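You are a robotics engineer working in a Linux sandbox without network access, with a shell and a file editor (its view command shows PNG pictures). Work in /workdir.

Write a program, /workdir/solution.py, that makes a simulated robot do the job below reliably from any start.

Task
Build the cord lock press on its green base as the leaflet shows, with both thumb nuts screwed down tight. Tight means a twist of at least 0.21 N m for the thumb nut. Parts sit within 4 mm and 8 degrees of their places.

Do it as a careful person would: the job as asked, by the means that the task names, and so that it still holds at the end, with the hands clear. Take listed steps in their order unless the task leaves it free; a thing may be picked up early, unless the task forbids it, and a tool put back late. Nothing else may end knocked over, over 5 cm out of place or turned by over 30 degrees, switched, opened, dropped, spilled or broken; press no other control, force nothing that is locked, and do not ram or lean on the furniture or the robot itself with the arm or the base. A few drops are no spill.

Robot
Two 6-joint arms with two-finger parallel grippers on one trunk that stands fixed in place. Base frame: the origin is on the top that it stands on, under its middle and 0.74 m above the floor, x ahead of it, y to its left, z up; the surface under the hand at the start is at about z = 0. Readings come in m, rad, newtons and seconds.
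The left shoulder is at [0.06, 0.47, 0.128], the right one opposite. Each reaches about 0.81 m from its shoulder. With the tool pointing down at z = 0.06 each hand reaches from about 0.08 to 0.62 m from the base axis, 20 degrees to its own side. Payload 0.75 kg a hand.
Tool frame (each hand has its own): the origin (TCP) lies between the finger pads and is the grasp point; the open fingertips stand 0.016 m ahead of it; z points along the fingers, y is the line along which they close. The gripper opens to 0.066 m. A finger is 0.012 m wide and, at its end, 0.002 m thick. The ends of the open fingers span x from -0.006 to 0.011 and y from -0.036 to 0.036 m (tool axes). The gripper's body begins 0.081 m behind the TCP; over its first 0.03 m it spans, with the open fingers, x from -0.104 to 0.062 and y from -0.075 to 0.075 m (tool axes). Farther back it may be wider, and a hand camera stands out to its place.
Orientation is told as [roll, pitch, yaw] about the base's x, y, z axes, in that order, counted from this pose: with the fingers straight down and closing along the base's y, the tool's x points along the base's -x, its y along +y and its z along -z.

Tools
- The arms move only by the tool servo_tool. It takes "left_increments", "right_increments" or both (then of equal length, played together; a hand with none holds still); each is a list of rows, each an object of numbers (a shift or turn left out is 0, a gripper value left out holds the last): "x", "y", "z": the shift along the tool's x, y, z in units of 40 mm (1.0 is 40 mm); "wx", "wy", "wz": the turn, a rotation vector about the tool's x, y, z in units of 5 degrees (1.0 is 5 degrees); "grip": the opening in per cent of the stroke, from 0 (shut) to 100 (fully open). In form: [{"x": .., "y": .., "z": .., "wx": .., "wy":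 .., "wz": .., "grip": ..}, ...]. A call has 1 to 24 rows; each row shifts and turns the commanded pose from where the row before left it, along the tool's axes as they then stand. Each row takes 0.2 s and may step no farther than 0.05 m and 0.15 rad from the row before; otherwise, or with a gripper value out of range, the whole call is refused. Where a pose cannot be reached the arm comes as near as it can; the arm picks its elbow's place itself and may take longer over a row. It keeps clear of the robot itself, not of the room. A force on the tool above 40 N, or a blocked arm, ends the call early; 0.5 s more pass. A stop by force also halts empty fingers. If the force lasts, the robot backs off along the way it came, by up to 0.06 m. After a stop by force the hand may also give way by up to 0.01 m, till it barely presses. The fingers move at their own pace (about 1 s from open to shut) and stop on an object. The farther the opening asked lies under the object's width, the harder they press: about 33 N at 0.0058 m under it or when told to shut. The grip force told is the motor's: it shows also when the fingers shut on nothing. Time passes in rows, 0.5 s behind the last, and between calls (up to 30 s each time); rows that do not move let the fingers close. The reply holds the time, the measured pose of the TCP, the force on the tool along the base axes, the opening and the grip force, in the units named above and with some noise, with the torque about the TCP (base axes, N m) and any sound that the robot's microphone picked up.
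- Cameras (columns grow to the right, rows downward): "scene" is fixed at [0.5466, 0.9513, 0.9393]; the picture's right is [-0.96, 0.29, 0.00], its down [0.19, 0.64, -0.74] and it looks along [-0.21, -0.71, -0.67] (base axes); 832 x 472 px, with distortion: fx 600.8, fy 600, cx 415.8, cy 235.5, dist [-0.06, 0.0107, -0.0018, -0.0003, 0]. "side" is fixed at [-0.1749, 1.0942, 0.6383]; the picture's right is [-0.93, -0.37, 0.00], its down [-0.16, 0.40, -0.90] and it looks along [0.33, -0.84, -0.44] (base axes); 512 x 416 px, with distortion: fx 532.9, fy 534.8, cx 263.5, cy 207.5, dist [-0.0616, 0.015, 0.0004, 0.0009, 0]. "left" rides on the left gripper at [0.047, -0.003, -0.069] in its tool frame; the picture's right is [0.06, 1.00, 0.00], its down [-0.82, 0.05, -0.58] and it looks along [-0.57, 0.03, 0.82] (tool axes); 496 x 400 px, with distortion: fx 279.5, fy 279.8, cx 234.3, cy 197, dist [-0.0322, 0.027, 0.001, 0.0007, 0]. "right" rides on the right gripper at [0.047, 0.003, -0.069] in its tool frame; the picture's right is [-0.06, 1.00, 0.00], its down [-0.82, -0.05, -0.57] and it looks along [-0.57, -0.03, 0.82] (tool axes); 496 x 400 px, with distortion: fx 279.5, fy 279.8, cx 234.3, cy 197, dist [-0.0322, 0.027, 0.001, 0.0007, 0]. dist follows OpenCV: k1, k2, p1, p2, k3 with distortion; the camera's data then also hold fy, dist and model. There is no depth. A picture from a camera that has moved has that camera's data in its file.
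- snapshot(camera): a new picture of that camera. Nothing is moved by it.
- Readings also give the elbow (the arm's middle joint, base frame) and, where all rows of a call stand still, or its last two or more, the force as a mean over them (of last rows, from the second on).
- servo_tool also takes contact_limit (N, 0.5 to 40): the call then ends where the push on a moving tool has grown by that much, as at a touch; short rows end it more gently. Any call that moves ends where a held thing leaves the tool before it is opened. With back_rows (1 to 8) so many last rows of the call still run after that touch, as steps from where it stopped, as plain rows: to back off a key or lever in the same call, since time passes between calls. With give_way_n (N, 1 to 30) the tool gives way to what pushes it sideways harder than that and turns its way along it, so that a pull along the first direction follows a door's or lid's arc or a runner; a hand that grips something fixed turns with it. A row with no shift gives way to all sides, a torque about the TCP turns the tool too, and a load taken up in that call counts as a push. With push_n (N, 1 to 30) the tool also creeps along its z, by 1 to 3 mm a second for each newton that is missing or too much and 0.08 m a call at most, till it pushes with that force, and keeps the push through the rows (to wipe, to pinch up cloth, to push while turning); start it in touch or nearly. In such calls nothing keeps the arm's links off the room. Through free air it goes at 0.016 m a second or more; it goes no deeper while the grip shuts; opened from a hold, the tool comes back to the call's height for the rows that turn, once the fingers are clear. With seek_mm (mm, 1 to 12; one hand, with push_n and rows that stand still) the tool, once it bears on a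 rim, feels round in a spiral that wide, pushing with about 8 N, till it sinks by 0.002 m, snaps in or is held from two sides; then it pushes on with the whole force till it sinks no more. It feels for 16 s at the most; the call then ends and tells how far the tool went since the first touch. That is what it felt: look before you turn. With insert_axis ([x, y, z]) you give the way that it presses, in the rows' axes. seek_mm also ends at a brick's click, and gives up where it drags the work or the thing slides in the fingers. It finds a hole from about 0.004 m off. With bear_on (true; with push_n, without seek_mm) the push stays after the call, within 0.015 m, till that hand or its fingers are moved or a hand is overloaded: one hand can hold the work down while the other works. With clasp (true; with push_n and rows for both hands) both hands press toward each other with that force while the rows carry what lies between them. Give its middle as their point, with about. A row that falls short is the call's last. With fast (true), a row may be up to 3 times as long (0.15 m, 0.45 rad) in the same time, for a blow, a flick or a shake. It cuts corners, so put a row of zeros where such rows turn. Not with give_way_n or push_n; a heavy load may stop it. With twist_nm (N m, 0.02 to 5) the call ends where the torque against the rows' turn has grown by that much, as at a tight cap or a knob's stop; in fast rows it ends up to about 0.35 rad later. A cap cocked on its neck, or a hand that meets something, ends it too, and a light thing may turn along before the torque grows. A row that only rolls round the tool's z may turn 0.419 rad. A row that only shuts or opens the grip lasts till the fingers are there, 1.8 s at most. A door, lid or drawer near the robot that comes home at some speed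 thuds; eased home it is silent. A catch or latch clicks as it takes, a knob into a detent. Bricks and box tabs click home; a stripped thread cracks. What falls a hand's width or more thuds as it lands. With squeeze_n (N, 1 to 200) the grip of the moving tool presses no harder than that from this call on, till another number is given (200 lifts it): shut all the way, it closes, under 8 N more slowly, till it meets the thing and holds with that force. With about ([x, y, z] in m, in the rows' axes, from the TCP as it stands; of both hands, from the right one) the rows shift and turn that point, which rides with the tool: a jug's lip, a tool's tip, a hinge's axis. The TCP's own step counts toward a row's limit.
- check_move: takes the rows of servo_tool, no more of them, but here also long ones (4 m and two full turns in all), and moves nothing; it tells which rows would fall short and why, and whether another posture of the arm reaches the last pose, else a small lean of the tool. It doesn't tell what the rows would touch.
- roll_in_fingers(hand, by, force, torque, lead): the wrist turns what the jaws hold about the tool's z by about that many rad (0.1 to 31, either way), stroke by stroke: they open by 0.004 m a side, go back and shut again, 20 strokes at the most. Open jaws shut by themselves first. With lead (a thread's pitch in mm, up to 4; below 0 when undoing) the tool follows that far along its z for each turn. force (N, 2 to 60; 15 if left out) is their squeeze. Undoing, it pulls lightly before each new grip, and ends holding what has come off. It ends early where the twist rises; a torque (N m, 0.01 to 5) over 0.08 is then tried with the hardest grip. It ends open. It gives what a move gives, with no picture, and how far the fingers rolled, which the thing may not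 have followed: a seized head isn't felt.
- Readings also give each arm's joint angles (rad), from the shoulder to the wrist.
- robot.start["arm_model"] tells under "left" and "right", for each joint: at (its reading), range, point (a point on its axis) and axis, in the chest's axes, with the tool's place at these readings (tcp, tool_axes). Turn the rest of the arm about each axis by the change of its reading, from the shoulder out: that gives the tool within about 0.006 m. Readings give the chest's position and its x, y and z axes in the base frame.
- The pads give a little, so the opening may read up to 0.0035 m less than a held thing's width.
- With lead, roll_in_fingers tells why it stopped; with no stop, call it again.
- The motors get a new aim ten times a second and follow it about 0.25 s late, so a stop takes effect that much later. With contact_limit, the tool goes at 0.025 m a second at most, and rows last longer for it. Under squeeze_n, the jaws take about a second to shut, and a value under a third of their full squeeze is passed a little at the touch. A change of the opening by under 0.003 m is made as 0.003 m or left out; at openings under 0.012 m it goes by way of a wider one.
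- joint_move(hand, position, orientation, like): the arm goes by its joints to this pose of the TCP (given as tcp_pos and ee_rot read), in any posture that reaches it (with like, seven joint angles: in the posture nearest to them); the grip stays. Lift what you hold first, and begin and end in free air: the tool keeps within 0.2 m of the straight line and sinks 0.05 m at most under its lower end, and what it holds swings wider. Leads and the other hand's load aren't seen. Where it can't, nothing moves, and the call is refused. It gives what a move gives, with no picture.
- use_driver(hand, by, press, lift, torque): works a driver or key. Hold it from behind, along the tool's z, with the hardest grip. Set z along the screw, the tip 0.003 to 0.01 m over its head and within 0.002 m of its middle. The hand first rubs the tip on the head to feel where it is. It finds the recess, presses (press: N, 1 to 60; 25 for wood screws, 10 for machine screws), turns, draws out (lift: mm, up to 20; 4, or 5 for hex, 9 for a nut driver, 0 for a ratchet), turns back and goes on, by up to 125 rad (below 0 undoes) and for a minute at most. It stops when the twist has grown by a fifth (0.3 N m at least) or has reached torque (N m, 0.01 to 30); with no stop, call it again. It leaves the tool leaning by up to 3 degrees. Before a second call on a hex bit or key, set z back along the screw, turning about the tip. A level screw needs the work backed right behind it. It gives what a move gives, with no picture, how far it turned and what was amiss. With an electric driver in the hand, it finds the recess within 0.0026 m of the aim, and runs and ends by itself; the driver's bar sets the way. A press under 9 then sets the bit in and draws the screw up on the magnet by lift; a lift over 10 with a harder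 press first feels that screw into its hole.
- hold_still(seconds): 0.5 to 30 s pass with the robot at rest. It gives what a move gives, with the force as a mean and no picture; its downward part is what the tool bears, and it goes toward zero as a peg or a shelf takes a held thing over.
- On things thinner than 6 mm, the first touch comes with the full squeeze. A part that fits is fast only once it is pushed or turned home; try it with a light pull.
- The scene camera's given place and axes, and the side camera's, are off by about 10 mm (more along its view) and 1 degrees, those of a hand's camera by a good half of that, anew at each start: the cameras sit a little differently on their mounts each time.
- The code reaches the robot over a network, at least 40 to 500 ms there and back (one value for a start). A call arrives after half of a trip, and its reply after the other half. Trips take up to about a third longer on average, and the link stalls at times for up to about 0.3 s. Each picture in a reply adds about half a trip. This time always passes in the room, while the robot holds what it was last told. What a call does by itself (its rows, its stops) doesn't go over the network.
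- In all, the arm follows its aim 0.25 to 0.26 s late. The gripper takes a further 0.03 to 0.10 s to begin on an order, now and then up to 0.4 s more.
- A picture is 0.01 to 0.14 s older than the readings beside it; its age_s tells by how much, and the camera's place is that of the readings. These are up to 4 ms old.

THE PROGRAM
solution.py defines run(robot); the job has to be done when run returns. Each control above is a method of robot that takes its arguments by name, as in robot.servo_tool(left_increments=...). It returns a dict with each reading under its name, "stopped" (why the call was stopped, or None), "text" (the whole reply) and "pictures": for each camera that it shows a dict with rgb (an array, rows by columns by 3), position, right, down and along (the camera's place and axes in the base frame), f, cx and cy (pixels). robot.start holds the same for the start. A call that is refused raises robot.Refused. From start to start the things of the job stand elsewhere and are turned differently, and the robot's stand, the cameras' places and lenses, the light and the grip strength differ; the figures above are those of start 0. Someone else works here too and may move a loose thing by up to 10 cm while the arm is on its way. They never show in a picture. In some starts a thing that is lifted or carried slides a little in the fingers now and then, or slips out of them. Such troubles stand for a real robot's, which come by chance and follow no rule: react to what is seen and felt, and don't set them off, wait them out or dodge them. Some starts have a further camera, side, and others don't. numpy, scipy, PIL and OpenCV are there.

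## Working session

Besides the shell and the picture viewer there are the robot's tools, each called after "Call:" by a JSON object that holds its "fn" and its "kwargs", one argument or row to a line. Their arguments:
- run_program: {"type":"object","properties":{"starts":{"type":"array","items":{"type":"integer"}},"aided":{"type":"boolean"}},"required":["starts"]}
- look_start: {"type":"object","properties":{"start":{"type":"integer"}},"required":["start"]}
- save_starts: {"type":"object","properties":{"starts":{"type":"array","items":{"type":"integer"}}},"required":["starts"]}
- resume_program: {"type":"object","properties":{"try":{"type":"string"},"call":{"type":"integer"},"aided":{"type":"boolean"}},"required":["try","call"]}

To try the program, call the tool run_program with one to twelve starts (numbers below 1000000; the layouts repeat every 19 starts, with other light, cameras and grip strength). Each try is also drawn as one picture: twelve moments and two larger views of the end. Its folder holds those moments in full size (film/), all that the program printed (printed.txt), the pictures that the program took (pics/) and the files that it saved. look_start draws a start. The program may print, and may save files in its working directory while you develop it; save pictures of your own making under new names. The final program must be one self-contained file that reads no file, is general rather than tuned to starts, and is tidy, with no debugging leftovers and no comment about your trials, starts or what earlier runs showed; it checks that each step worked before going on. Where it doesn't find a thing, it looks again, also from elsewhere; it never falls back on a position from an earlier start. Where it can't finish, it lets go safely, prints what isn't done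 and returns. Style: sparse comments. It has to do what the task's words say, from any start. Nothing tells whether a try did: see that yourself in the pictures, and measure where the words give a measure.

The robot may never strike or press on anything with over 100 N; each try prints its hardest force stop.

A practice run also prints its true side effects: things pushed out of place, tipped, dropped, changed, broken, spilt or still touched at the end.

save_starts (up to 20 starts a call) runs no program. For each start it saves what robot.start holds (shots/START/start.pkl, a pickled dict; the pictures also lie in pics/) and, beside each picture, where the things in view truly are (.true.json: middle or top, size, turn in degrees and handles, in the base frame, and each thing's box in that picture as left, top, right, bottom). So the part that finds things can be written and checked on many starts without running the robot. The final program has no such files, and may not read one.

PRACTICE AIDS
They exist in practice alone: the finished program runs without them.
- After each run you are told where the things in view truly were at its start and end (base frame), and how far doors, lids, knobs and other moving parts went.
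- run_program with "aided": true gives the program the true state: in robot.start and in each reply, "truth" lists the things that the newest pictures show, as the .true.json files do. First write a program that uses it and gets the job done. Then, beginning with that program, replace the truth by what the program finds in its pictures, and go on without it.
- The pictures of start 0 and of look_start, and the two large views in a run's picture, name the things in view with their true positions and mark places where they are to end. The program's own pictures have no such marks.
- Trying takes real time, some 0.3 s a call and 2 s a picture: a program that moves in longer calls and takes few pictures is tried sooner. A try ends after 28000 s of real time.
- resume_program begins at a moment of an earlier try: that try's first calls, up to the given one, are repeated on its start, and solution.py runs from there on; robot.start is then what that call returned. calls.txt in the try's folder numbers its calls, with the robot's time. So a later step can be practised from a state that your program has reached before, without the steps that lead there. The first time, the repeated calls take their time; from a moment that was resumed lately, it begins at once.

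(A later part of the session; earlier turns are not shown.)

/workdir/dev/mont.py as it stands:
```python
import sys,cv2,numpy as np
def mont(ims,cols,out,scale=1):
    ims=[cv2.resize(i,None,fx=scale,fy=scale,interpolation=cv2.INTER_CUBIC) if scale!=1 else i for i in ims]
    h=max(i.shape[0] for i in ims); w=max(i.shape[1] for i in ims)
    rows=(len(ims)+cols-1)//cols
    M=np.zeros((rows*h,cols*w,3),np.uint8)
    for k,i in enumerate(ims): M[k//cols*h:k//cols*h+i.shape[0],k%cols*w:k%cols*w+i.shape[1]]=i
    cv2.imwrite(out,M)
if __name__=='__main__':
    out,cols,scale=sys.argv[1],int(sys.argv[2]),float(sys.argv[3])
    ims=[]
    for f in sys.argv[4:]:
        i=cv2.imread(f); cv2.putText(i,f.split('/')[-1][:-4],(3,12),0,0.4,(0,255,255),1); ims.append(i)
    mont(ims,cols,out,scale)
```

```bash
cd /workdir; cat dev/lay.txt; cat dev/fing1.py; cat solution.py
```

```text
== 0 16
   brass punch [0.078, -0.098, 0.019] [0.018, 0.018, 0.038] 150.0 0
   brass punch [0.397, -0.107, 0.019] [0.018, 0.018, 0.038] -34.0 0
   brass punch [0.522, -0.236, 0.019] [0.018, 0.018, 0.038] -180.0 0
   palm bar [0.414, 0.059, 0.007] [0.18, 0.034, 0.014] -87.0 0
   press base [0.314, 0.015, 0.067] [0.19, 0.08, 0.134] 82.0 0
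   press nest [0.205, 0.026, 0.013] [0.026, 0.026, 0.026] 68.0 0
   press nest [0.289, 0.317, 0.013] [0.026, 0.026, 0.026] 5.0 0
   press nest [0.407, 0.315, 0.013] [0.026, 0.026, 0.026] -178.0 0
   punch holder [0.154, -0.107, 0.012] [0.14, 0.032, 0.024] -17.0 0
   punch plate [0.151, 0.105, 0.006] [0.18, 0.034, 0.011] 179.0 0
   return spring [0.291, 0.146, 0.023] [0.022, 0.022, 0.045] -51.0 0
   return spring [0.322, 0.23, 0.023] [0.022, 0.022, 0.045] 3.0 0
   stop collar [0.215, 0.231, 0.01] [0.024, 0.023, 0.02] 116.0 0
   stop collar [0.392, 0.201, 0.01] [0.024, 0.023, 0.02] 31.0 0
   thumb nut [0.269, -0.138, 0.007] [0.028, 0.027, 0.014] -151.0 0
   thumb nut [0.332, -0.223, 0.007] [0.028, 0.027, 0.014] -16.0 0
== 1 16
   brass punch [0.188, 0.1, 0.019] [0.018, 0.018, 0.038] -157.0 0
   brass punch [0.397, -0.327, 0.019] [0.018, 0.018, 0.038] 95.0 0
   brass punch [0.457, -0.217, 0.019] [0.018, 0.018, 0.038] -144.0 0
   palm bar [0.447, -0.035, 0.007] [0.18, 0.034, 0.014] -91.0 0
   press base [0.331, -0.028, 0.067] [0.19, 0.08, 0.134] -98.0 0
   press nest [0.219, 0.263, 0.013] [0.026, 0.026, 0.026] 17.0 0
   press nest [0.41, 0.232, 0.013] [0.026, 0.026, 0.026] 16.0 0
   press nest [0.426, 0.33, 0.013] [0.026, 0.026, 0.026] -10.0 0
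   punch holder [0.31, -0.17, 0.012] [0.14, 0.032, 0.024] 0.0 0
   punch plate [0.234, 0.002, 0.006] [0.18, 0.034, 0.011] -89.0 0
   return spring [0.164, 0.032, 0.023] [0.022, 0.022, 0.045] 121.0 0
   return spring [0.383, 0.144, 0.023] [0.022, 0.022, 0.045] -113.0 0
   stop collar [0.095, 0.11, 0.01] [0.024, 0.023, 0.02] -167.0 0
   stop collar [0.311, 0.121, 0.01] [0.024, 0.023, 0.02] -175.0 0
   thumb nut [0.302, -0.257, 0.007] [0.028, 0.027, 0.014] -100.0 0
   thumb nut [0.404, -0.228, 0.007] [0.028, 0.027, 0.014] 99.0 0
== 2 16
   brass punch [0.223, -0.054, 0.019] [0.018, 0.018, 0.038] -127.0 0
   brass punch [0.295, -0.28, 0.019] [0.018, 0.018, 0.038] 64.0 0
   brass punch [0.435, -0.064, 0.019] [0.018, 0.018, 0.038] 133.0 0
   large housing [0.27, 0.285, 0.018] [0.029, 0.018, 0.036] -82.0 0
   palm bar [0.5, -0.049, 0.007] [0.18, 0.034, 0.014] -92.0 0
   press base [0.322, -0.037, 0.067] [0.19, 0.08, 0.134] -106.0 0
   press nest [0.147, 0.022, 0.013] [0.026, 0.026, 0.026] -82.0 0
   press nest [0.211, -0.16, 0.013] [0.026, 0.026, 0.026] 42.0 0
   press nest [0.418, 0.097, 0.013] [0.026, 0.026, 0.026] -100.0 0
   punch plate [0.135, -0.226, 0.006] [0.18, 0.034, 0.011] 105.0 0
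   return spring [0.249, 0.159, 0.023] [0.022, 0.022, 0.045] -66.0 0
   return spring [0.356, 0.115, 0.023] [0.022, 0.022, 0.045] 163.0 0
   stop collar [0.167, -0.027, 0.01] [0.024, 0.023, 0.02] 8.0 0
   stop collar [0.502, 0.169, 0.01] [0.024, 0.023, 0.02] 81.0 0
   thumb nut [0.344, -0.375, 0.007] [0.028, 0.027, 0.014] -33.0 0
   thumb nut [0.441, -0.242, 0.007] [0.028, 0.027, 0.014] -89.0 0
== 3 16
   brass punch [0.156, -0.069, 0.019] [0.018, 0.018, 0.038] 160.0 0
   brass punch [0.185, -0.275, 0.019] [0.018, 0.018, 0.038] -168.0 0
   brass punch [0.251, 0.075, 0.019] [0.018, 0.018, 0.038] -144.0 0
   palm bar [0.42, -0.053, 0.007] [0.18, 0.034, 0.014] -88.0 0
   press base [0.334, -0.073, 0.067] [0.19, 0.08, 0.134] -86.0 0
   press nest [0.156, 0.134, 0.013] [0.026, 0.026, 0.026] 14.0 0
   press nest [0.192, -0.012, 0.013] [0.026, 0.026, 0.026] 122.0 0
   press nest [0.205, 0.131, 0.013] [0.026, 0.026, 0.026] 6.0 0
   punch holder [0.26, -0.22, 0.012] [0.14, 0.032, 0.024] 0.0 0
   punch plate [0.096, 0.026, 0.006] [0.18, 0.034, 0.011] 94.0 0
   return spring [0.252, 0.02, 0.023] [0.022, 0.022, 0.045] -38.0 0
   return spring [0.456, 0.127, 0.023] [0.022, 0.022, 0.045] 88.0 0
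   stop collar [0.227, -0.118, 0.01] [0.024, 0.023, 0.02] -1.0 0
   stop collar [0.371, 0.088, 0.01] [0.024, 0.023, 0.02] 114.0 0
   thumb nut [0.197, -0.164, 0.007] [0.028, 0.027, 0.014] -110.0 0
   thumb nut [0.419, -0.273, 0.007] [0.028, 0.027, 0.014] -157.0 0
== 4 16
   brass punch [0.222, -0.296, 0.019] [0.018, 0.018, 0.038] -95.0 0
   brass punch [0.289, -0.102, 0.019] [0.018, 0.018, 0.038] -29.0 0
   brass punch [0.459, -0.189, 0.019] [0.018, 0.018, 0.038] -12.0 0
   palm bar [0.483, 0.079, 0.007] [0.18, 0.034, 0.014] -87.0 0
   press base [0.14, -0.04, 0.067] [0.19, 0.08, 0.134] -93.0 0
   press nest [0.163, 0.224, 0.013] [0.026, 0.026, 0.026] -156.0 0
   press nest [0.383, -0.096, 0.013] [0.026, 0.026, 0.026] 90.0 0
   press nest [0.389, -0.043, 0.013] [0.026, 0.026, 0.026] 42.0 0
   punch holder [0.31, -0.17, 0.012] [0.14, 0.032, 0.024] 0.0 0
   punch plate [0.329, 0.101, 0.006] [0.18, 0.034, 0.011] -81.0 0
   return spring [0.429, -0.147, 0.023] [0.022, 0.022, 0.045] -173.0 0
   return spring [0.469, 0.204, 0.023] [0.022, 0.022, 0.045] -154.0 0
   stop collar [0.26, 0.192, 0.01] [0.024, 0.023, 0.02] 174.0 0
   stop collar [0.294, -0.023, 0.01] [0.024, 0.023, 0.02] -167.0 0
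   thumb nut [0.341, -0.247, 0.007] [0.028, 0.027, 0.014] 94.0 0
   thumb nut [0.456, -0.082, 0.007] [0.028, 0.027, 0.014] 115.0 0
== 5 16
   brass punch [0.297, -0.09, 0.019] [0.018, 0.018, 0.038] -167.0 0
   brass punch [0.399, -0.284, 0.019] [0.018, 0.018, 0.038] -111.0 0
   brass punch [0.427, 0.001, 0.019] [0.018, 0.018, 0.038] 0.0 0
   palm bar [0.498, -0.179, 0.007] [0.18, 0.034, 0.014] -98.0 0
   press base [0.243, -0.006, 0.067] [0.19, 0.08, 0.134] 176.0 0
   press nest [0.11, 0.118, 0.013] [0.026, 0.026, 0.026] 148.0 0
   press nest [0.321, 0.136, 0.013] [0.026, 0.026, 0.026] -77.0 0
   press nest [0.462, 0.203, 0.013] [0.026, 0.026, 0.026] 146.0 0
   punch holder [0.31, -0.17, 0.012] [0.14, 0.032, 0.024] 0.0 0
   punch plate [0.174, -0.188, 0.006] [0.18, 0.034, 0.011] 81.0 0
   return spring [0.272, 0.095, 0.023] [0.022, 0.022, 0.045] 122.0 0
   return spring [0.327, 0.229, 0.023] [0.022, 0.022, 0.045] 24.0 0
   stop collar [0.38, 0.055, 0.01] [0.024, 0.023, 0.02] -54.0 0
   stop collar [0.459, 0.11, 0.01] [0.024, 0.023, 0.02] 47.0 0
   thumb nut [0.222, -0.315, 0.007] [0.028, 0.027, 0.014] -22.0 0
   thumb nut [0.304, -0.25, 0.007] [0.028, 0.027, 0.014] 9.0 0
== 6 16
   brass punch [0.227, -0.128, 0.019] [0.018, 0.018, 0.038] -12.0 0
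   brass punch [0.288, -0.239, 0.019] [0.018, 0.018, 0.038] -25.0 0
   brass punch [0.594, -0.249, 0.019] [0.018, 0.018, 0.038] 68.0 0
   palm bar [0.445, -0.135, 0.007] [0.18, 0.034, 0.014] -100.0 0
   press base [0.346, -0.038, 0.067] [0.19, 0.08, 0.134] -86.0 0
   press nest [0.139, 0.192, 0.013] [0.026, 0.026, 0.026] 53.0 0
   press nest [0.22, 0.089, 0.013] [0.026, 0.026, 0.026] -164.0 0
   press nest [0.353, 0.183, 0.013] [0.026, 0.026, 0.026] 84.0 0
   punch holder [0.31, -0.17, 0.012] [0.14, 0.032, 0.024] 0.0 0
   punch plate [0.189, -0.006, 0.006] [0.18, 0.034, 0.011] 15.0 0
   return spring [0.272, 0.266, 0.023] [0.022, 0.022, 0.045] 170.0 0
   return spring [0.435, 0.014, 0.023] [0.022, 0.022, 0.045] -22.0 0
   stop collar [0.373, 0.1, 0.01] [0.024, 0.023, 0.02] 145.0 0
   stop collar [0.437, 0.174, 0.01] [0.024, 0.023, 0.02] -47.0 0
   thumb nut [0.2, -0.192, 0.007] [0.028, 0.027, 0.014] -23.0 0
   thumb nut [0.34, -0.348, 0.007] [0.028, 0.027, 0.014] -19.0 0
== 7 16
   brass punch [0.167, -0.153, 0.019] [0.018, 0.018, 0.038] 82.0 0
   brass punch [0.392, -0.43, 0.019] [0.018, 0.018, 0.038] 74.0 0
   brass punch [0.399, -0.219, 0.019] [0.018, 0.018, 0.038] 68.0 0
   palm bar [0.447, -0.1, 0.007] [0.18, 0.034, 0.014] -93.0 0
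   press base [0.345, -0.079, 0.067] [0.19, 0.08, 0.134] -101.0 0
   press nest [0.212, -0.086, 0.013] [0.026, 0.026, 0.026] -28.0 0
   press nest [0.39, 0.063, 0.013] [0.026, 0.026, 0.026] 29.0 0
   press nest [0.492, 0.022, 0.013] [0.026, 0.026, 0.026] 170.0 0
   punch holder [0.31, -0.27, 0.012] [0.14, 0.032, 0.024] 0.0 0
   punch plate [0.246, 0.042, 0.006] [0.18, 0.034, 0.011] 89.0 0
   return spring [0.443, 0.062, 0.023] [0.022, 0.022, 0.045] -124.0 0
   return spring [0.507, -0.214, 0.023] [0.022, 0.022, 0.045] -112.0 0
   stop collar [0.073, -0.04, 0.01] [0.024, 0.023, 0.02] -131.0 0
   stop collar [0.475, 0.12, 0.01] [0.024, 0.023, 0.02] 121.0 0
   thumb nut [0.261, -0.384, 0.007] [0.028, 0.027, 0.014] -34.0 0
   thumb nut [0.445, -0.306, 0.007] [0.028, 0.027, 0.014] -60.0 0
== 8 16
   brass punch [0.094, -0.149, 0.019] [0.018, 0.018, 0.038] 96.0 0
   brass punch [0.155, 0.005, 0.019] [0.018, 0.018, 0.038] 31.0 0
   brass punch [0.378, -0.233, 0.019] [0.018, 0.018, 0.038] -75.0 0
   palm bar [0.459, -0.075, 0.007] [0.18, 0.034, 0.014] 80.0 0
   press base [0.332, -0.018, 0.067] [0.19, 0.08, 0.134] -88.0 0
   press nest [0.175, 0.173, 0.013] [0.026, 0.026, 0.026] -119.0 0
   press nest [0.254, 0.103, 0.013] [0.026, 0.026, 0.026] -112.0 0
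   press nest [0.423, 0.157, 0.013] [0.026, 0.026, 0.026] -52.0 0
   punch holder [0.31, -0.17, 0.012] [0.14, 0.032, 0.024] 0.0 0
   punch plate [0.23, -0.022, 0.006] [0.18, 0.034, 0.011] -88.0 0
   return spring [0.433, 0.31, 0.023] [0.022, 0.022, 0.045] 92.0 0
   return spring [0.451, 0.252, 0.023] [0.022, 0.022, 0.045] -104.0 0
   stop collar [0.267, 0.196, 0.01] [0.024, 0.023, 0.02] -6.0 0
   stop collar [0.381, 0.224, 0.01] [0.024, 0.023, 0.02] -142.0 0
   thumb nut [0.262, -0.264, 0.007] [0.028, 0.027, 0.014] 137.0 0
   thumb nut [0.42, -0.351, 0.007] [0.028, 0.027, 0.014] 115.0 0
== 9 16
   brass punch [0.174, -0.057, 0.019] [0.018, 0.018, 0.038] 120.0 0
   brass punch [0.344, -0.395, 0.019] [0.018, 0.018, 0.038] 168.0 0
   brass punch [0.427, -0.233, 0.019] [0.018, 0.018, 0.038] 131.0 0
   palm bar [0.441, -0.113, 0.007] [0.18, 0.034, 0.014] -77.0 0
   press base [0.31, -0.026, 0.067] [0.19, 0.08, 0.134] 86.0 0
   press nest [0.358, 0.203, 0.013] [0.026, 0.026, 0.026] -61.0 0
   press nest [0.416, 0.039, 0.013] [0.026, 0.026, 0.026] 65.0 0
   press nest [0.442, 0.165, 0.013] [0.026, 0.026, 0.026] -94.0 0
   punch holder [0.26, -0.22, 0.012] [0.14, 0.032, 0.024] 0.0 0
   punch plate [0.102, 0.018, 0.006] [0.18, 0.034, 0.011] 78.0 0
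   return spring [0.213, 0.117, 0.023] [0.022, 0.022, 0.045] 24.0 0
   return spring [0.373, 0.141, 0.023] [0.022, 0.022, 0.045] 5.0 0
   stop collar [0.224, -0.08, 0.01] [0.024, 0.023, 0.02] -49.0 0
   stop collar [0.23, -0.152, 0.01] [0.024, 0.023, 0.02] -85.0 0
   thumb nut [0.147, -0.17, 0.007] [0.028, 0.027, 0.014] 65.0 0
   thumb nut [0.255, -0.331, 0.007] [0.028, 0.027, 0.014] -173.0 0
== 10 16
   brass punch [0.192, -0.276, 0.019] [0.018, 0.018, 0.038] -92.0 0
   brass punch [0.303, -0.177, 0.019] [0.018, 0.018, 0.038] -11.0 0
   brass punch [0.463, -0.171, 0.019] [0.018, 0.018, 0.038] -48.0 0
   large housing [0.27, 0.235, 0.018] [0.029, 0.018, 0.036] -82.0 0
   palm bar [0.459, -0.034, 0.007] [0.18, 0.034, 0.014] -91.0 0
   press base [0.148, -0.133, 0.067] [0.19, 0.08, 0.134] -79.0 0
   press nest [0.138, 0.114, 0.013] [0.026, 0.026, 0.026] 112.0 0
   press nest [0.244, 0.093, 0.013] [0.026, 0.026, 0.026] -166.0 0
   press nest [0.253, -0.023, 0.013] [0.026, 0.026, 0.026] 176.0 0
   punch plate [0.334, 0.106, 0.006] [0.18, 0.034, 0.011] 102.0 0
   return spring [0.421, 0.102, 0.023] [0.022, 0.022, 0.045] -138.0 0
   return spring [0.463, 0.158, 0.023] [0.022, 0.022, 0.045] 117.0 0
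   stop collar [0.186, 0.009, 0.01] [0.024, 0.023, 0.02] 4.0 0
   stop collar [0.404, -0.154, 0.01] [0.024, 0.023, 0.02] 81.0 0
   thumb nut [0.395, -0.404, 0.007] [0.028, 0.027, 0.014] 34.0 0
   thumb nut [0.506, -0.391, 0.007] [0.028, 0.027, 0.014] 63.0 0
== 11 16
   brass punch [0.27, -0.349, 0.019] [0.018, 0.018, 0.038] 104.0 0
   brass punch [0.403, -0.378, 0.019] [0.018, 0.018, 0.038] 12.0 0
   brass punch [0.455, 0.014, 0.019] [0.018, 0.018, 0.038] -87.0 0
   palm bar [0.472, -0.132, 0.007] [0.18, 0.034, 0.014] 74.0 0
   press base [0.355, -0.107, 0.067] [0.19, 0.08, 0.134] -100.0 0
   press nest [0.114, 0.036, 0.013] [0.026, 0.026, 0.026] 10.0 0
   press nest [0.209, -0.182, 0.013] [0.026, 0.026, 0.026] 17.0 0
   press nest [0.24, 0.091, 0.013] [0.026, 0.026, 0.026] -83.0 0
   punch holder [0.31, -0.27, 0.012] [0.14, 0.032, 0.024] 0.0 0
   punch plate [0.161, -0.088, 0.006] [0.18, 0.034, 0.011] -174.0 0
   return spring [0.186, 0.112, 0.023] [0.022, 0.022, 0.045] 24.0 0
   return spring [0.44, -0.325, 0.023] [0.022, 0.022, 0.045] -3.0 0
   stop collar [0.327, 0.065, 0.01] [0.024, 0.023, 0.02] -123.0 0
   stop collar [0.464, 0.095, 0.01] [0.024, 0.023, 0.02] 88.0 0
   thumb nut [0.353, -0.4, 0.007] [0.028, 0.027, 0.014] 164.0 0
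   thumb nut [0.473, -0.265, 0.007] [0.028, 0.027, 0.014] -51.0 0
== 12 16
   brass punch [0.191, -0.129, 0.019] [0.018, 0.018, 0.038] -87.0 0
   brass punch [0.203, -0.062, 0.019] [0.018, 0.018, 0.038] 92.0 0
   brass punch [0.427, -0.034, 0.019] [0.018, 0.018, 0.038] -31.0 0
   palm bar [0.483, 0.01, 0.007] [0.18, 0.034, 0.014] -86.0 0
   press base [0.34, 0.024, 0.067] [0.19, 0.08, 0.134] -95.0 0
   press nest [0.248, 0.014, 0.013] [0.026, 0.026, 0.026] -90.0 0
   press nest [0.392, 0.253, 0.013] [0.026, 0.026, 0.026] 174.0 0
   press nest [0.393, 0.321, 0.013] [0.026, 0.026, 0.026] -93.0 0
   punch holder [0.31, -0.12, 0.012] [0.14, 0.032, 0.024] 0.0 0
   punch plate [0.156, 0.159, 0.006] [0.18, 0.034, 0.011] -142.0 0
   return spring [0.481, -0.109, 0.023] [0.022, 0.022, 0.045] -5.0 0
   return spring [0.496, 0.244, 0.023] [0.022, 0.022, 0.045] 143.0 0
   stop collar [0.202, 0.305, 0.01] [0.024, 0.023, 0.02] -31.0 0
   stop collar [0.339, 0.226, 0.01] [0.024, 0.023, 0.02] -48.0 0
   thumb nut [0.131, -0.074, 0.007] [0.028, 0.027, 0.014] 40.0 0
   thumb nut [0.451, -0.198, 0.007] [0.028, 0.027, 0.014] -78.0 0
== 13 16
   brass punch [0.153, -0.233, 0.019] [0.018, 0.018, 0.038] 131.0 0
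   brass punch [0.298, 0.076, 0.019] [0.018, 0.018, 0.038] -23.0 0
   brass punch [0.353, 0.016, 0.019] [0.018, 0.018, 0.038] 100.0 0
   large housing [0.27, 0.235, 0.018] [0.029, 0.018, 0.036] -82.0 0
   palm bar [0.459, -0.036, 0.007] [0.18, 0.034, 0.014] -91.0 0
   press base [0.347, -0.124, 0.067] [0.19, 0.08, 0.134] -87.0 0
   press nest [0.196, -0.217, 0.013] [0.026, 0.026, 0.026] 90.0 0
   press nest [0.295, 0.172, 0.013] [0.026, 0.026, 0.026] 38.0 0
   press nest [0.355, 0.099, 0.013] [0.026, 0.026, 0.026] -150.0 0
   punch plate [0.165, -0.071, 0.006] [0.18, 0.034, 0.011] -5.0 0
   return spring [0.149, 0.007, 0.023] [0.022, 0.022, 0.045] -104.0 0
   return spring [0.444, -0.237, 0.023] [0.022, 0.022, 0.045] -81.0 0
   stop collar [0.402, 0.03, 0.01] [0.024, 0.023, 0.02] -94.0 0
   stop collar [0.435, 0.123, 0.01] [0.024, 0.023, 0.02] -33.0 0
   thumb nut [0.18, -0.147, 0.007] [0.028, 0.027, 0.014] 19.0 0
   thumb nut [0.454, -0.423, 0.007] [0.028, 0.027, 0.014] 118.0 0
== 14 16
   brass punch [0.144, -0.274, 0.019] [0.018, 0.018, 0.038] -68.0 0
   brass punch [0.155, -0.216, 0.019] [0.018, 0.018, 0.038] 134.0 0
   brass punch [0.394, -0.295, 0.019] [0.018, 0.018, 0.038] 141.0 0
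   large plunger [0.44, 0.427, 0.023] [0.014, 0.009, 0.031] -90.0 0
   palm bar [0.451, -0.13, 0.007] [0.18, 0.034, 0.014] -93.0 0
   press base [0.299, -0.127, 0.067] [0.19, 0.08, 0.134] -90.0 0
   press nest [0.376, 0.155, 0.013] [0.026, 0.026, 0.026] -140.0 0
   press nest [0.386, -0.244, 0.013] [0.026, 0.026, 0.026] -130.0 0
   press nest [0.423, 0.101, 0.013] [0.026, 0.026, 0.026] -166.0 0
   punch plate [0.124, -0.089, 0.006] [0.18, 0.034, 0.011] 2.0 0
   return spring [0.287, 0.07, 0.023] [0.022, 0.022, 0.045] -10.0 0
   return spring [0.365, 0.037, 0.023] [0.022, 0.022, 0.045] -147.0 0
   stop collar [0.199, -0.19, 0.01] [0.024, 0.023, 0.02] 124.0 0
   stop collar [0.237, 0.007, 0.01] [0.024, 0.023, 0.02] 37.0 0
   thumb nut [0.091, -0.178, 0.007] [0.028, 0.027, 0.014] -106.0 0
   thumb nut [0.255, -0.349, 0.007] [0.028, 0.027, 0.014] -95.0 0
== 15 16
   brass punch [0.162, -0.004, 0.019] [0.018, 0.018, 0.038] 172.0 0
   brass punch [0.243, 0.0, 0.019] [0.018, 0.018, 0.038] 176.0 0
   brass punch [0.478, -0.311, 0.019] [0.018, 0.018, 0.038] -148.0 0
   palm bar [0.497, -0.045, 0.007] [0.18, 0.034, 0.014] -89.0 0
   press base [0.348, 0.001, 0.067] [0.19, 0.08, 0.134] -94.0 0
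   press nest [0.151, 0.122, 0.013] [0.026, 0.026, 0.026] -99.0 0
   press nest [0.17, 0.045, 0.013] [0.026, 0.026, 0.026] -30.0 0
   press nest [0.362, 0.153, 0.013] [0.026, 0.026, 0.026] 103.0 0
   punch holder [0.31, -0.17, 0.012] [0.14, 0.032, 0.024] 0.0 0
   punch plate [0.238, -0.309, 0.006] [0.18, 0.034, 0.011] 130.0 0
   return spring [0.267, 0.223, 0.023] [0.022, 0.022, 0.045] 10.0 0
   return spring [0.49, 0.192, 0.023] [0.022, 0.022, 0.045] -77.0 0
   stop collar [0.313, 0.239, 0.01] [0.024, 0.023, 0.02] -50.0 0
   stop collar [0.439, 0.076, 0.01] [0.024, 0.023, 0.02] -85.0 0
   thumb nut [0.215, -0.052, 0.007] [0.028, 0.027, 0.014] 166.0 0
   thumb nut [0.422, -0.132, 0.007] [0.028, 0.027, 0.014] 136.0 0
== 16 16
   brass punch [0.172, -0.043, 0.019] [0.018, 0.018, 0.038] 170.0 0
   brass punch [0.301, -0.231, 0.019] [0.018, 0.018, 0.038] 161.0 0
   brass punch [0.406, -0.108, 0.019] [0.018, 0.018, 0.038] 173.0 0
   palm bar [0.443, 0.038, 0.007] [0.18, 0.034, 0.014] -88.0 0
   press base [0.331, 0.032, 0.067] [0.19, 0.08, 0.134] -97.0 0
   press nest [0.112, -0.112, 0.013] [0.026, 0.026, 0.026] -32.0 0
   press nest [0.166, 0.295, 0.013] [0.026, 0.026, 0.026] 144.0 0
   press nest [0.279, 0.338, 0.013] [0.026, 0.026, 0.026] -12.0 0
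   punch holder [0.26, -0.12, 0.012] [0.14, 0.032, 0.024] 0.0 0
   punch plate [0.158, 0.165, 0.006] [0.18, 0.034, 0.011] 38.0 0
   return spring [0.227, 0.066, 0.023] [0.022, 0.022, 0.045] -95.0 0
   return spring [0.365, -0.114, 0.023] [0.022, 0.022, 0.045] 26.0 0
   stop collar [0.404, 0.278, 0.01] [0.024, 0.023, 0.02] -55.0 0
   stop collar [0.439, 0.198, 0.01] [0.024, 0.023, 0.02] -110.0 0
   thumb nut [0.244, -0.197, 0.007] [0.028, 0.027, 0.014] -120.0 0
   thumb nut [0.406, -0.186, 0.007] [0.028, 0.027, 0.014] -20.0 0
== 17 16
   brass punch [0.101, -0.244, 0.019] [0.018, 0.018, 0.038] -157.0 0
   brass punch [0.356, 0.059, 0.019] [0.018, 0.018, 0.038] -31.0 0
   brass punch [0.472, -0.302, 0.019] [0.018, 0.018, 0.038] 33.0 0
   palm bar [0.312, -0.372, 0.007] [0.18, 0.034, 0.014] 102.0 0
   press base [0.289, -0.071, 0.067] [0.19, 0.08, 0.134] -91.0 0
   press nest [0.087, 0.056, 0.013] [0.026, 0.026, 0.026] 130.0 0
   press nest [0.129, 0.171, 0.013] [0.026, 0.026, 0.026] -80.0 0
   press nest [0.404, -0.132, 0.013] [0.026, 0.026, 0.026] 163.0 0
   punch holder [0.26, -0.22, 0.012] [0.14, 0.032, 0.024] 0.0 0
   punch plate [0.201, -0.076, 0.006] [0.18, 0.034, 0.011] -91.0 0
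   return spring [0.137, 0.031, 0.023] [0.022, 0.022, 0.045] 96.0 0
   return spring [0.312, 0.214, 0.023] [0.022, 0.022, 0.045] -6.0 0
   stop collar [0.143, -0.02, 0.01] [0.024, 0.023, 0.02] 144.0 0
   stop collar [0.295, 0.105, 0.01] [0.024, 0.023, 0.02] 143.0 0
   thumb nut [0.141, -0.107, 0.007] [0.028, 0.027, 0.014] -3.0 0
   thumb nut [0.383, -0.276, 0.007] [0.028, 0.027, 0.014] 73.0 0
== 18 16
   brass punch [0.195, -0.059, 0.019] [0.018, 0.018, 0.038] -126.0 0
   brass punch [0.243, -0.388, 0.019] [0.018, 0.018, 0.038] -84.0 0
   brass punch [0.265, -0.014, 0.019] [0.018, 0.018, 0.038] 83.0 0
   palm bar [0.404, -0.134, 0.007] [0.18, 0.034, 0.014] -78.0 0
   press base [0.3, -0.17, 0.067] [0.19, 0.08, 0.134] -90.0 0
   press nest [0.151, 0.124, 0.013] [0.026, 0.026, 0.026] 142.0 0
   press nest [0.314, 0.035, 0.013] [0.026, 0.026, 0.026] -163.0 0
   press nest [0.431, 0.079, 0.013] [0.026, 0.026, 0.026] 178.0 0
   punch holder [0.26, -0.32, 0.012] [0.14, 0.032, 0.024] 0.0 0
   punch plate [0.127, -0.187, 0.006] [0.18, 0.034, 0.011] 117.0 0
   return spring [0.216, -0.121, 0.023] [0.022, 0.022, 0.045] 113.0 0
   return spring [0.414, 0.018, 0.023] [0.022, 0.022, 0.045] 84.0 0
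   stop collar [0.144, -0.028, 0.01] [0.024, 0.023, 0.02] 71.0 0
   stop collar [0.349, 0.139, 0.01] [0.024, 0.023, 0.02] 152.0 0
   thumb nut [0.329, -0.42, 0.007] [0.028, 0.027, 0.014] 145.0 0
   thumb nut [0.444, -0.414, 0.007] [0.028, 0.027, 0.014] -56.0 0
from core0 import *
from mont import mont
from scipy.optimize import least_squares
M0={h:pose((.047,.0028*s,-.0688),ortho(np.array([[-.06*s,.9982,0],[-.8168,-.049*s,-.5748],[-.5738,-.0344*s,.8183]]).T)) for h,s in SIDE.items()}
groups=[]
for run in ['004_start0','004_start3','004_start8']:
    d=pickle.load(open(f'/workdir/runs/{run}/rec.pkl','rb'))
    for h in SIDE:
        S=[s for s in d['shots'] if s['cam']==h]
        Ms=[gap(M0[h],inv(tool_pose(s['state'],h))@View(s['pic']).told) for s in S]; print(np.mean(Ms,0)*1e3,np.std(Ms,0)*1e3)
        groups.append((h,[(View(s['pic']),s['state'][h+'_width']) for s in S[:3]+S[-4:]]))
for k in range(19):
    st=pickle.load(open(f'/workdir/shots/{k}/start.pkl','rb'))
    if k in(0,3,8): continue
    for h in SIDE: groups.append((h,[(View(st['pictures'][h]),st[h+'_width'])]))
def lines(g,w):
    P,D=[],[]
    for s in(-1,1):
        y=lambda t:s*(w/2+g[6]+t)
        for a,b,n in [((-g[0],y(0),.016),(g[1],y(0),-.03),24),((-g[0],y(0),.016),(g[0],y(0),.016),6),((g[0]+g[5],y(g[2]),.016),(g[3],y(g[4]),-.03),24)]:
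            a,b=np.array(a),np.array(b); p,dd=seg(a+(b-a)*(.15 if n==6 else .05),b-(b-a)*(.15 if n==6 else 0),n); P.append(p);D.append(dd)
    return np.vstack(P),np.vstack(D)
g=np.array([.005,-.012,.002,.019,.016,0,0]); X=np.zeros((len(groups),6))
def find(v,w,M,reach):
    P,D=lines(g,w); T=inv(M); uv=v.pix(apply(T,P)); t=unit(v.pix(apply(T,P+D*1e-4))-uv); n=np.c_[-t[:,1],t[:,0]]
    ok=(uv[:,0]>5)&(uv[:,0]<v.w-5)&(uv[:,1]<v.h-5)
    if reach>4:
        m=v.img.max(2); im=cv2.GaussianBlur((m<np.median(m[:140])*.6).astype(np.float32),(0,0),1)[...,None]*100
        off,st=search(im,uv,n,reach); ok&=st>8
    else: off,st=search(v.lin,uv,n,reach); ok&=st>8
    return ok,(uv+off[:,None]*n)[ok],n[ok]
def res(g,x,h,V,O): return np.concatenate([((v.pix(apply(inv(M0[h]@step(x)),lines(g,w)[0][o[0]]))-o[1])*o[2]).sum(1) for (v,w),o in zip(V,O)])
for reach in(30,20,12,6,3,2,2):
  Os=[[find(v,w,M0[h]@step(x),reach) for v,w in V] for (h,V),x in zip(groups,X)]
  for it in range(3):
    n=7+6*len(groups); H=np.diag(np.r_[np.full(7,1/(.003 if reach<13 else .0001)**2),np.tile([1/.004**2]*3+[1/.007**2]*3,len(groups))]); b=-H@np.r_[np.zeros(7),X.ravel()]; rs=[]
    for k,((h,V),O) in enumerate(zip(groups,Os)):
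        r=res(g,X[k],h,V,O); J=np.zeros((len(r),n)); rs.append(np.median(np.abs(r)))
        for j in range(7): J[:,j]=(res(g+np.eye(7)[j]*1e-6,X[k],h,V,O)-r)/1e-6
        for j in range(6): J[:,7+6*k+j]=(res(g,X[k]+np.eye(6)[j]*1e-6,h,V,O)-r)/1e-6
        s=reach/5; w=1/(1+(r/s)**2)/s**2*.2; H+=J.T@(J*w[:,None]); b-=J.T@(w*r)
    dx=np.linalg.solve(H,b); g=g+dx[:7]; X=X+dx[7:].reshape(-1,6)
  print(reach,g*1e3,np.round(rs,2)[:12],max(rs))
print(X[:6]*1e3); print(X.mean(0)*1e3,X.std(0)*1e3, np.abs(X).max(0)*1e3)
mont([draw(v,[(v.pix(apply(inv(M0[groups[k][0]]@step(X[k])),lines(g,w)[0])),(0,255,255))],1) for k,i in[(0,4),(1,5),(4,0),(9,0)] for v,w in [groups[k][1][i]]],4,'v.png')
import sys; sys.path.insert(0,'/workdir/dev')
from core0 import *
def run(robot):
    b=Rec(robot); rng=np.random.default_rng(1)
    park={h:aim(h,np.array([.25,-.36*SIDE[h],.25]),0,0) for h in SIDE}
    for h in SIDE: b.move(h,park[h])
    h='right'; T=aim(h,np.array([.3,-.08,.19]),0,.3); b.move(h,T); q0=ik(h,T)
    band=np.array([5,11,-10,3,4,5])*1e-3
    var={'none':[], 'B':np.linspace(2,.25,8)*(-1)**np.arange(8), 'C':np.repeat(np.linspace(1.4,.5,6)*(-1)**np.arange(6),2),'D':np.linspace(2.5,.3,16)*(-1)**np.arange(16),'E':np.linspace(3.5,.5,7)*(-1)**np.arange(7),'F':np.linspace(1.6,.6,8)*(-1)**np.arange(8)}
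    np.set_printoptions(formatter={'float':lambda x:'%6.1f'%x})
    for k,A in var.items():
        E=[]
        for i in range(6):
            sg=np.array([[1,1,1],[-1,-1,-1],[1,-1,1],[-1,1,-1],[1,1,-1],[-1,-1,1]])[i]
            away=fk(h,q0+.03*np.r_[sg,sg])
            r=b.path(h,[away,away,T]+[fk(h,q0+band*a) for a in A]+[T],tag=k)
            M=tool_pose(r,h); E.append(np.r_[M[:3,3]-T[:3,3],rotvec(M[:3,:3]@T[:3,:3].T),ik(h,M)-q0]*1e3)
        print(k,'mean',np.mean(E,0),'\n   std',np.std(E,0))
    b.move(h,park[h])
    # portraits of the right hand
    def lookat(h,eye,tgt):
        z=unit(np.array(tgt)-eye); x=unit(np.cross((0,0,1.),z)); y=np.cross(z,x)
        M=pose((.047,-.003,-.069),ortho(np.array([[.06,.998,0],[-.817,.049,-.575],[-.574,.034,.818]]).T))
        return pose(eye,np.c_[x,y,z])@inv(M)
    P=np.array([.27,-.1,.2])
    L=lookat('left',np.array([.2,.16,.33]),P+(0,0,.14)); print(ik('left',L))
    b.move('left',L,grip=100)
    for yaw,tilt,g in [(-1.0,0,100),(-1.0,0,40),(.55,0,100),(.55,0,40),(2.1,0,40),(-2.55,0,40),(1.3,0,40),(-.2,0,40),(.3,1.0,40),(.3,1.0,100)]:
        T=aim('right',P+(0,0,.06*(tilt>0)),yaw,tilt)
        if yaw==-2.55: b.move('right',aim('right',P,0,0))
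        if yaw==1.3: b.move('right',aim('right',P,0,0))
        b.move('right',T,grip=g,still=3); b.snap('left','hand')
    b.snap('scene')
    b.save()
```

```bash
cd /workdir; cat dev/ba0.py; cat dev/t4.py; cat dev/mont.py; ls start0/pics shots/0 shots/0/pics; cat start0/pics/000_left.json
```

```text
from core0 import *
import sys
from scipy.optimize import least_squares
G0=dict(bt=.022,px=.072,pr=.006,sh=.122,tr=.004,top=.134,kx=.036,kr=.014,kd=.008,barh=.0065,plz0=.001,plh=.007,plk=.006,ni=.0095,no=.013,ci=.0065,co=.012,so=.0105,sz=.043,uo=.0138,ui=.004,uz=.004,hs=.0045,hh=.028,ho=.009,bw=.04,bl=.095,plt=.011,bart=.014)
def shapes(g):
    return {'press base':[('box',g['bl'],g['bw'],0,g['bt'])]+[('cyl',x*g['px'],g['pr'],g['bt'],g['sh']) for x in(-1,1)]+[('cyl',x*g['px'],g['tr'],g['sh'],g['top']) for x in(-1,1)]+[('hole',x*g['kx'],g['kr'],g['bt']-g['kd'],g['bt']) for x in(-1,0,1)],
'palm bar':[('box',.09,.017,0,g['bart'])]+[('hole',x*g['px'],g['barh'],0,g['bart']) for x in(-1,1)],
'punch plate':[('box',.09,.017,g['plz0'],g['plt'])]+[('hole',x*g['px'],g['plh'],g['plz0'],g['plt']) for x in(-1,1)]+[('hole',x*g['kx'],g['plk'],g['plz0'],g['plt']) for x in(-1,0,1)],
'press nest':[('cyl',0,g['no'],0,.026),('hole',0,g['ni'],0,.026)],'stop collar':[('cyl',0,g['co'],0,.02),('hole',0,g['ci'],0,.02)],
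'return spring':[('cyl',0,g['so'],0,g['sz'])],'thumb nut':[('cyl',0,g['uo'],g['uz'],.014),('hole',0,g['ui'],g['uz'],.014)],'brass punch':[('cyl',0,g['hs'],0,g['hh']),('cyl',0,g['ho'],g['hh'],.038)]}
def chroma(v):
    a=cv2.GaussianBlur(v.img,(0,0),.8)+4; L=np.log(a); u,w,l=L[...,0]-L[...,1],L[...,1]-L[...,2],L.mean(2)
    m=(np.abs(u-.05)<.2)&(np.abs(w-.03)<.2)&(l>np.log(60))
    return u-np.median(u[m]),w-np.median(w[m]),l-np.median(l[m])
def member(v):
    u,w,l=chroma(v); f=lambda m:cv2.GaussianBlur(m.astype(np.float32),(0,0),1)*100
    return {'press base':f((u<-.15)&(w>.05)),'return spring':f((u>.6)&(w<.25)),'thumb nut':f((w>.5)&(u>.05)),'brass punch':f((w>.5)&(u>.05)),'palm bar':f((u>.25)&(u<.7)&(w>.1)&(w<.5)),'stop collar':f(l<-.9)}
def look(v,name,SH,objs,k,reach,mem=None):
    T=inv(v.T)@objs[k][1]; eye=inv(T)[:3,3]; sh=SH[name]
    P,D,G=edges(sh,eye); ok=~hidden(sh,eye,P); X=apply(T,P); uv=v.pix(X)
    ok&=(X[:,2]>.02)&(uv[:,0]>4)&(uv[:,0]<v.w-5)&(uv[:,1]>4)&(uv[:,1]<v.h-5)
    if not ok.any(): return None
    ok[ok]=v.block[uv[ok,1].astype(int),uv[ok,0].astype(int)]==0
    for j,(n2,T2) in enumerate(objs):
        if j!=k and np.linalg.norm(T2[:3,3]-objs[k][1][:3,3])<.25:
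            M=inv(T2)@objs[k][1]; ok&=~hidden(SH[n2],apply(M,eye),apply(M,P),-.0008)
    if name=='return spring' or name=='thumb nut' and 0: ok&=(G=='0s')|(G=='0hi')|(G=='0lo')
    idx=np.nonzero(ok)[0]
    if len(idx)<5: return None
    P,D,X,uv=P[idx],D[idx],X[idx],uv[idx]
    side=unit(np.cross(D,P-eye)); n=v.pix(apply(T,P+side*1e-4))-uv; t=unit(v.pix(apply(T,P+D*1e-4))-uv); n=unit(n-t*(n*t).sum(1,keepdims=True))
    if mem is not None:
        solid=[s for s in sh if s[0]!='hole']
        if name=='press base': solid=solid[:1]
        cov=[hidden(solid,eye,eye+(P+sg*side*.001-eye)*3,0) for sg in(-1,1)]
        keep=cov[0]!=cov[1]
        if keep.sum()<3: return None
        idx,uv,n,t=idx[keep],uv[keep],n[keep],t[keep]
        off,st=search(mem[...,None],uv,n,reach)
        st=st*(st>8)
    else: off,st=search(v.lin,uv,n,reach)
    keep=st>2.5
    if keep.sum()<3: return None
    return idx[keep],(uv+off[:,None]*n)[keep],n[keep],np.minimum(st[keep]/10,1)
def resid(v,Tc,To,sh,ob):
    T=inv(Tc)@To; P=edges(sh,inv(T)[:3,3])[0][ob[0]]
    return ((v.pix(apply(T,P))-ob[1])*ob[2]).sum(1)
def jpose(v,To,P,ob):
    X=apply(inv(v.T)@To,P); r=((v.pix(X)-ob[1])*ob[2]).sum(1)
    g=np.stack([((v.pix(X+np.eye(3)[i]*1e-5)-ob[1])*ob[2]).sum(1)-r for i in range(3)],1)/1e-5
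    return r,g,X
def fit_cam(v,SH,objs,stages,mem):
    for reach,col in stages:
        obs=[]
        for k,(n,T) in enumerate(objs):
            if col and n not in mem: continue
            ob=look(v,n,SH,objs,k,reach,mem[n] if col else None)
            if ob: obs.append((k,ob,edges(SH[n],(inv(T)@v.T)[:3,3])[0][ob[0]]))
        if not obs: return []
        for it in range(4):
            H=np.diag(1/np.array([.01]*3+[.05]*3)**2); b=H@gap(v.T,v.told)
            for k,ob,P in obs:
                r,g,X=jpose(v,objs[k][1],P,ob); J=-np.c_[g,np.cross(X,g)]; s=reach/3; w=ob[3]/(1+(r/s)**2)/s**2*.3
                H+=J.T@(J*w[:,None]); b-=J.T@(w*r)
            v.T=v.T@step(np.linalg.solve(H,b))
    return obs
def load(run):
    d=pickle.load(open(f'/workdir/runs/{run}/rec.pkl','rb')); objs={}
    for sh in d['shots']:
        for t in sh['truth']:
            if t['name'] in shapes(G0): objs.setdefault((t['name'],*t['centre']),(t['name'],flat(*t['centre'][:2],np.radians(t['yaw']))))
    V=[]
    for sh in d['shots']:
        if sh['tag']!='cal': continue
        v=View(sh['pic']); v.h_=sh['cam']; v.sh=sh
        v.mount=inv(tool_pose(sh['state'],v.h_))@v.told
        a=v.img.max(2)<62; fb=cv2.dilate(finger_block(v,.066,v.mount),np.ones((45,45),np.uint8))
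        v.block=cv2.dilate(cv2.morphologyEx(((v.img.max(2)<np.median(v.img.max(2)[:150])*.5)&(fb>0)&(v.img[...,1]<v.img[...,0]+4)).astype(np.uint8),cv2.MORPH_OPEN,np.ones((5,5),np.uint8)),np.ones((9,9),np.uint8))
        V.append(v)
    return V,list(objs.values())
if __name__=='__main__':
    from mont import mont
    runs=sys.argv[1:]; g=dict(G0); data=[load(r) for r in runs]
    for V,objs in data:
        for v in V: fit_cam(v,shapes(g),objs,[(30,1),(20,1),(10,1),(5,1),(3,0),(2,0)],member(v))
    keys=list(g)
    for rnd in range(4):
        SH=shapes(g); nP=len(keys)+sum(3*len(o) for V,o in data); H=np.zeros((nP,nP)); b=np.zeros(nP); o0=len(keys); back=[]
        H[np.arange(o0),np.arange(o0)]+=[1/(.0002 if k in('bl','bw') else .005)**2 for k in keys]; b[:o0]+=np.diag(H)[:o0]*np.array([G0[k]-g[k] for k in keys])
        for V,objs in data:
            i=np.arange(o0,o0+3*len(objs)); H[i,i]+=np.tile([1/.0004**2,1/.0004**2,1/.01**2],len(objs))
            for v in V:
                obs=fit_cam(v,SH,objs,[(3 if rnd<2 else 2,0)],None); v.obs=obs; A=np.zeros((nP+6,nP+6)); a=np.zeros(nP+6); rr=[]
                for k,ob,P in obs:
                    n,To=objs[k]; r,gg,X=jpose(v,To,P,ob); J=np.zeros((len(r),nP+6)); J[:,nP:]=-np.c_[gg,np.cross(X,gg)]
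                    go=gg@(inv(v.T)@To)[:3,:3]; J[:,o0+3*k:o0+3*k+3]=np.c_[go[:,:2],np.cross(P,go)[:,2]]
                    for j,key in enumerate(keys):
                        s2=shapes({**g,key:g[key]+1e-5})[n]
                        if s2!=SH[n]: J[:,j]=(resid(v,v.T,To,s2,ob)-r)/1e-5
                    w=ob[3]/(1+(r/.6)**2)/.6**2; A+=J.T@(J*w[:,None]); a-=J.T@(w*r); rr+=list(r)
                v.rms=np.median(np.abs(rr)) if rr else 9; v.Hc=A[nP:,nP:].copy()
                if v.rms>.55: continue
                K=np.linalg.solve(A[nP:,nP:]+np.eye(6),np.c_[A[nP:,:nP],a[nP:]]); H+=A[:nP,:nP]-A[:nP,nP:]@K[:,:-1]; b+=a[:nP]-A[:nP,nP:]@K[:,-1]; back.append((v,K))
            o0+=3*len(objs)
        x=np.linalg.solve(H,b); o0=len(keys)
        for j,k in enumerate(keys): g[k]+=x[j]
        for V,objs in data:
            for k in range(len(objs)): objs[k]=(objs[k][0],objs[k][1]@flat(*x[o0+3*k:o0+3*k+3]))
            o0+=3*len(objs)
        for v,K in back: v.T=v.T@step(K[:,-1]-K[:,:-1]@x)
        print(rnd,len(back),{k:round(float(x)*1e3,2) for k,x in g.items()},np.median([v.rms for V,o in data for v in V]))
    pickle.dump([[dict(h=v.h_,T=v.T,told=v.told,rms=v.rms,H=v.Hc,state=v.sh['state'],cmd=v.sh['cmd']) for v in V] for V,o in data],open('poses.pkl','wb'))
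    V,objs=data[-1]
    mont([draw(v,[(v.pix(apply(inv(v.T)@objs[k][1],P)),(0,255,255)) for k,ob,P in v.obs],1.3) for v in V[2::9]],3,'v.png')
from core0 import *
np.set_printoptions(precision=1,suppress=True,linewidth=170,formatter={'float':lambda x:'%6.1f'%x})
D=pickle.load(open('poses.pkl','rb'))
for run in D:
  for h in SIDE:
    V=[v for v in run if v['h']==h and v['rms']<.45]
    M=[inv(tool_pose(v['state'],h))@v['told'] for v in V]; Mm=M[0]@step(np.mean([gap(M[0],m) for m in M],0))
    A=[];y=[];W=[]
    for v in V:
        Tt=v['told']@inv(Mm); q=ik(h,Tt); J=jac(h,q); Rc=v['told'][:3,:3]; r=v['told'][:3,3]-Tt[:3,3]
        Jc=np.vstack([Rc.T@(J[:3]+np.cross(J[3:].T,r).T),Rc.T@J[3:]])
        F,T=chain(h,q)
        # gravity lever arms about each joint
        ms=[(1,apply(F[1],(.03,0,.2)),.8),(2,apply(F[2],(0,0,.1)),.32),(3,apply(F[3],(0,0,-.05)),.41),(4,apply(F[4],(0,0,.04)),.11),(5,apply(F[5],(-.03,0,.09)),.75)]
        tau=np.zeros(6)
        for j in range(6):
            for k,c,m in ms:
                if k>=j: tau[j]+=J[3:,j]@np.cross(c-F[j][:3,3],(0,0,-9.81*m))
        v['tau']=tau; v['q']=q; v['Jc']=Jc; v['e']=gap(v['told'],v['T']); v['fr']=ik(h,v['cmd'][h])-q
    for name,f in [('mount',lambda v:np.eye(6)),('+off',lambda v:np.c_[np.eye(6),v['Jc'][:,:5]]),('+sag',lambda v:np.c_[np.eye(6),v['Jc'][:,:5],(v['Jc']*v['tau'])[:,1:]])]:
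        A=np.vstack([f(v) for v in V]); y=np.hstack([v['e'] for v in V]); w=np.tile([1/.001]*3+[1/.004]*3,len(V))
        x=np.linalg.lstsq(np.vstack([A*w[:,None],np.eye(A.shape[1])/.05]),np.r_[y*w,np.zeros(A.shape[1])],rcond=None)[0]; r=(y-A@x).reshape(-1,6)
        print(h,len(V),name,'rms',r.std(0)*1e3,'x',x*1e3)
    if run is D[0]:
        for v,rr in zip(V,r): print('    ',np.linalg.solve(v['Jc'],v['e']-x[:6])*1e3,'tau',v['tau'],'fr',v['fr']*1e3)
import sys,cv2,numpy as np
def mont(ims,cols,out,scale=1):
    ims=[cv2.resize(i,None,fx=scale,fy=scale,interpolation=cv2.INTER_CUBIC) if scale!=1 else i for i in ims]
    h=max(i.shape[0] for i in ims); w=max(i.shape[1] for i in ims)
    rows=(len(ims)+cols-1)//cols
    M=np.zeros((rows*h,cols*w,3),np.uint8)
    for k,i in enumerate(ims): M[k//cols*h:k//cols*h+i.shape[0],k%cols*w:k%cols*w+i.shape[1]]=i
    cv2.imwrite(out,M)
if __name__=='__main__':
    out,cols,scale=sys.argv[1],int(sys.argv[2]),float(sys.argv[3])
    ims=[]
    for f in sys.argv[4:]:
        i=cv2.imread(f); cv2.putText(i,f.split('/')[-1][:-4],(3,12),0,0.4,(0,255,255),1); ims.append(i)
    mont(ims,cols,out,scale)
shots/0:
pics
start.pkl

shots/0/pics:
000_left.json
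000_left.png
000_left.true.json
000_right.json
000_right.png
000_right.true.json
000_scene.json
000_scene.png
000_scene.true.json
000_side.json
000_side.png
000_side.true.json

start0/pics:
000_left.json
000_left.png
000_right.json
000_right.png
000_scene.json
000_scene.png
000_side.json
000_side.png
{"position": [0.2697, 0.1556, 0.3585], "right": [-0.0561, 0.9983, 0.0175], "down": [0.8249, 0.0365, 0.5641], "along": [0.5624, 0.0461, -0.8255], "f": 279.5, "cx": 234.3, "cy": 197.0, "fy": 279.8, "dist": [-0.0322, 0.027, 0.001, 0.0007, 0], "model": "radial", "age_s": 0.116}
```

View /workdir/start0/pics/000_scene.png

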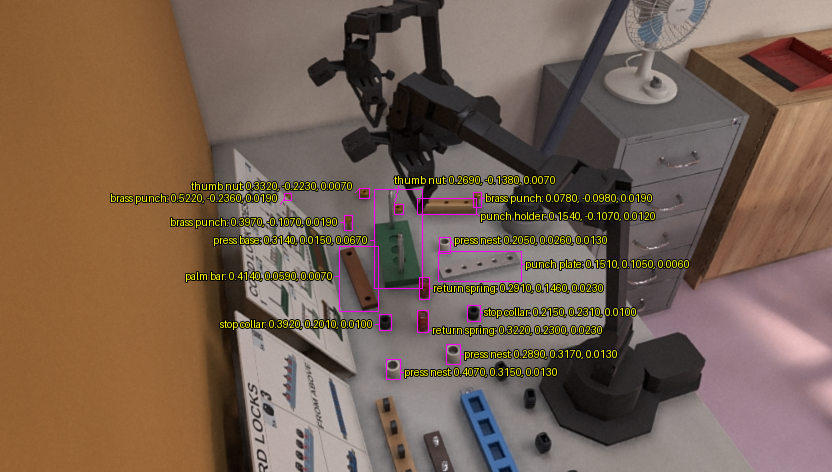

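```bash
cd /workdir; ls runs/004_start8/pics | head -80 | tr '\n' ' '; cd dev; python mont.py v.png 4 1 $(ls ../runs/004_start8/pics/*left.png | sed -n '2,27p' | awk 'NR%4==1') $(ls ../runs/004_start8/pics/*right.png | sed -n '2,27p' | awk 'NR%5==1' | head -5)
```

```text
000_left.json 000_left.png 000_right.json 000_right.png 000_scene.json 000_scene.png 000_side.json 000_side.png 007_left.json 007_left.png 010_left.json 010_left.png 012_left.json 012_left.png 015_left.json 015_left.png 017_left.json 017_left.png 020_left.json 020_left.png 022_left.json 022_left.png 025_left.json 025_left.png 027_left.json 027_left.png 030_left.json 030_left.png 032_left.json 032_left.png 035_left.json 035_left.png 037_left.json 037_left.png 040_left.json 040_left.png 043_left.json 043_left.png 045_left.json 045_left.png 048_left.json 048_left.png 050_left.json 050_left.png 053_left.json 053_left.png 055_left.json 055_left.png 058_left.json 058_left.png 060_left.json 060_left.png 063_left.json 063_left.png 065_left.json 065_left.png 068_left.json 068_left.png 070_left.json 070_left.png 074_left.json 074_left.png 076_left.json 076_left.png 079_left.json 079_left.png 081_left.json 081_left.png 085_right.json 085_right.png 088_right.json 088_right.png 090_right.json 090_right.png 093_right.json 093_right.png 095_right.json 095_right.png 098_right.json 098_right.png 
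```

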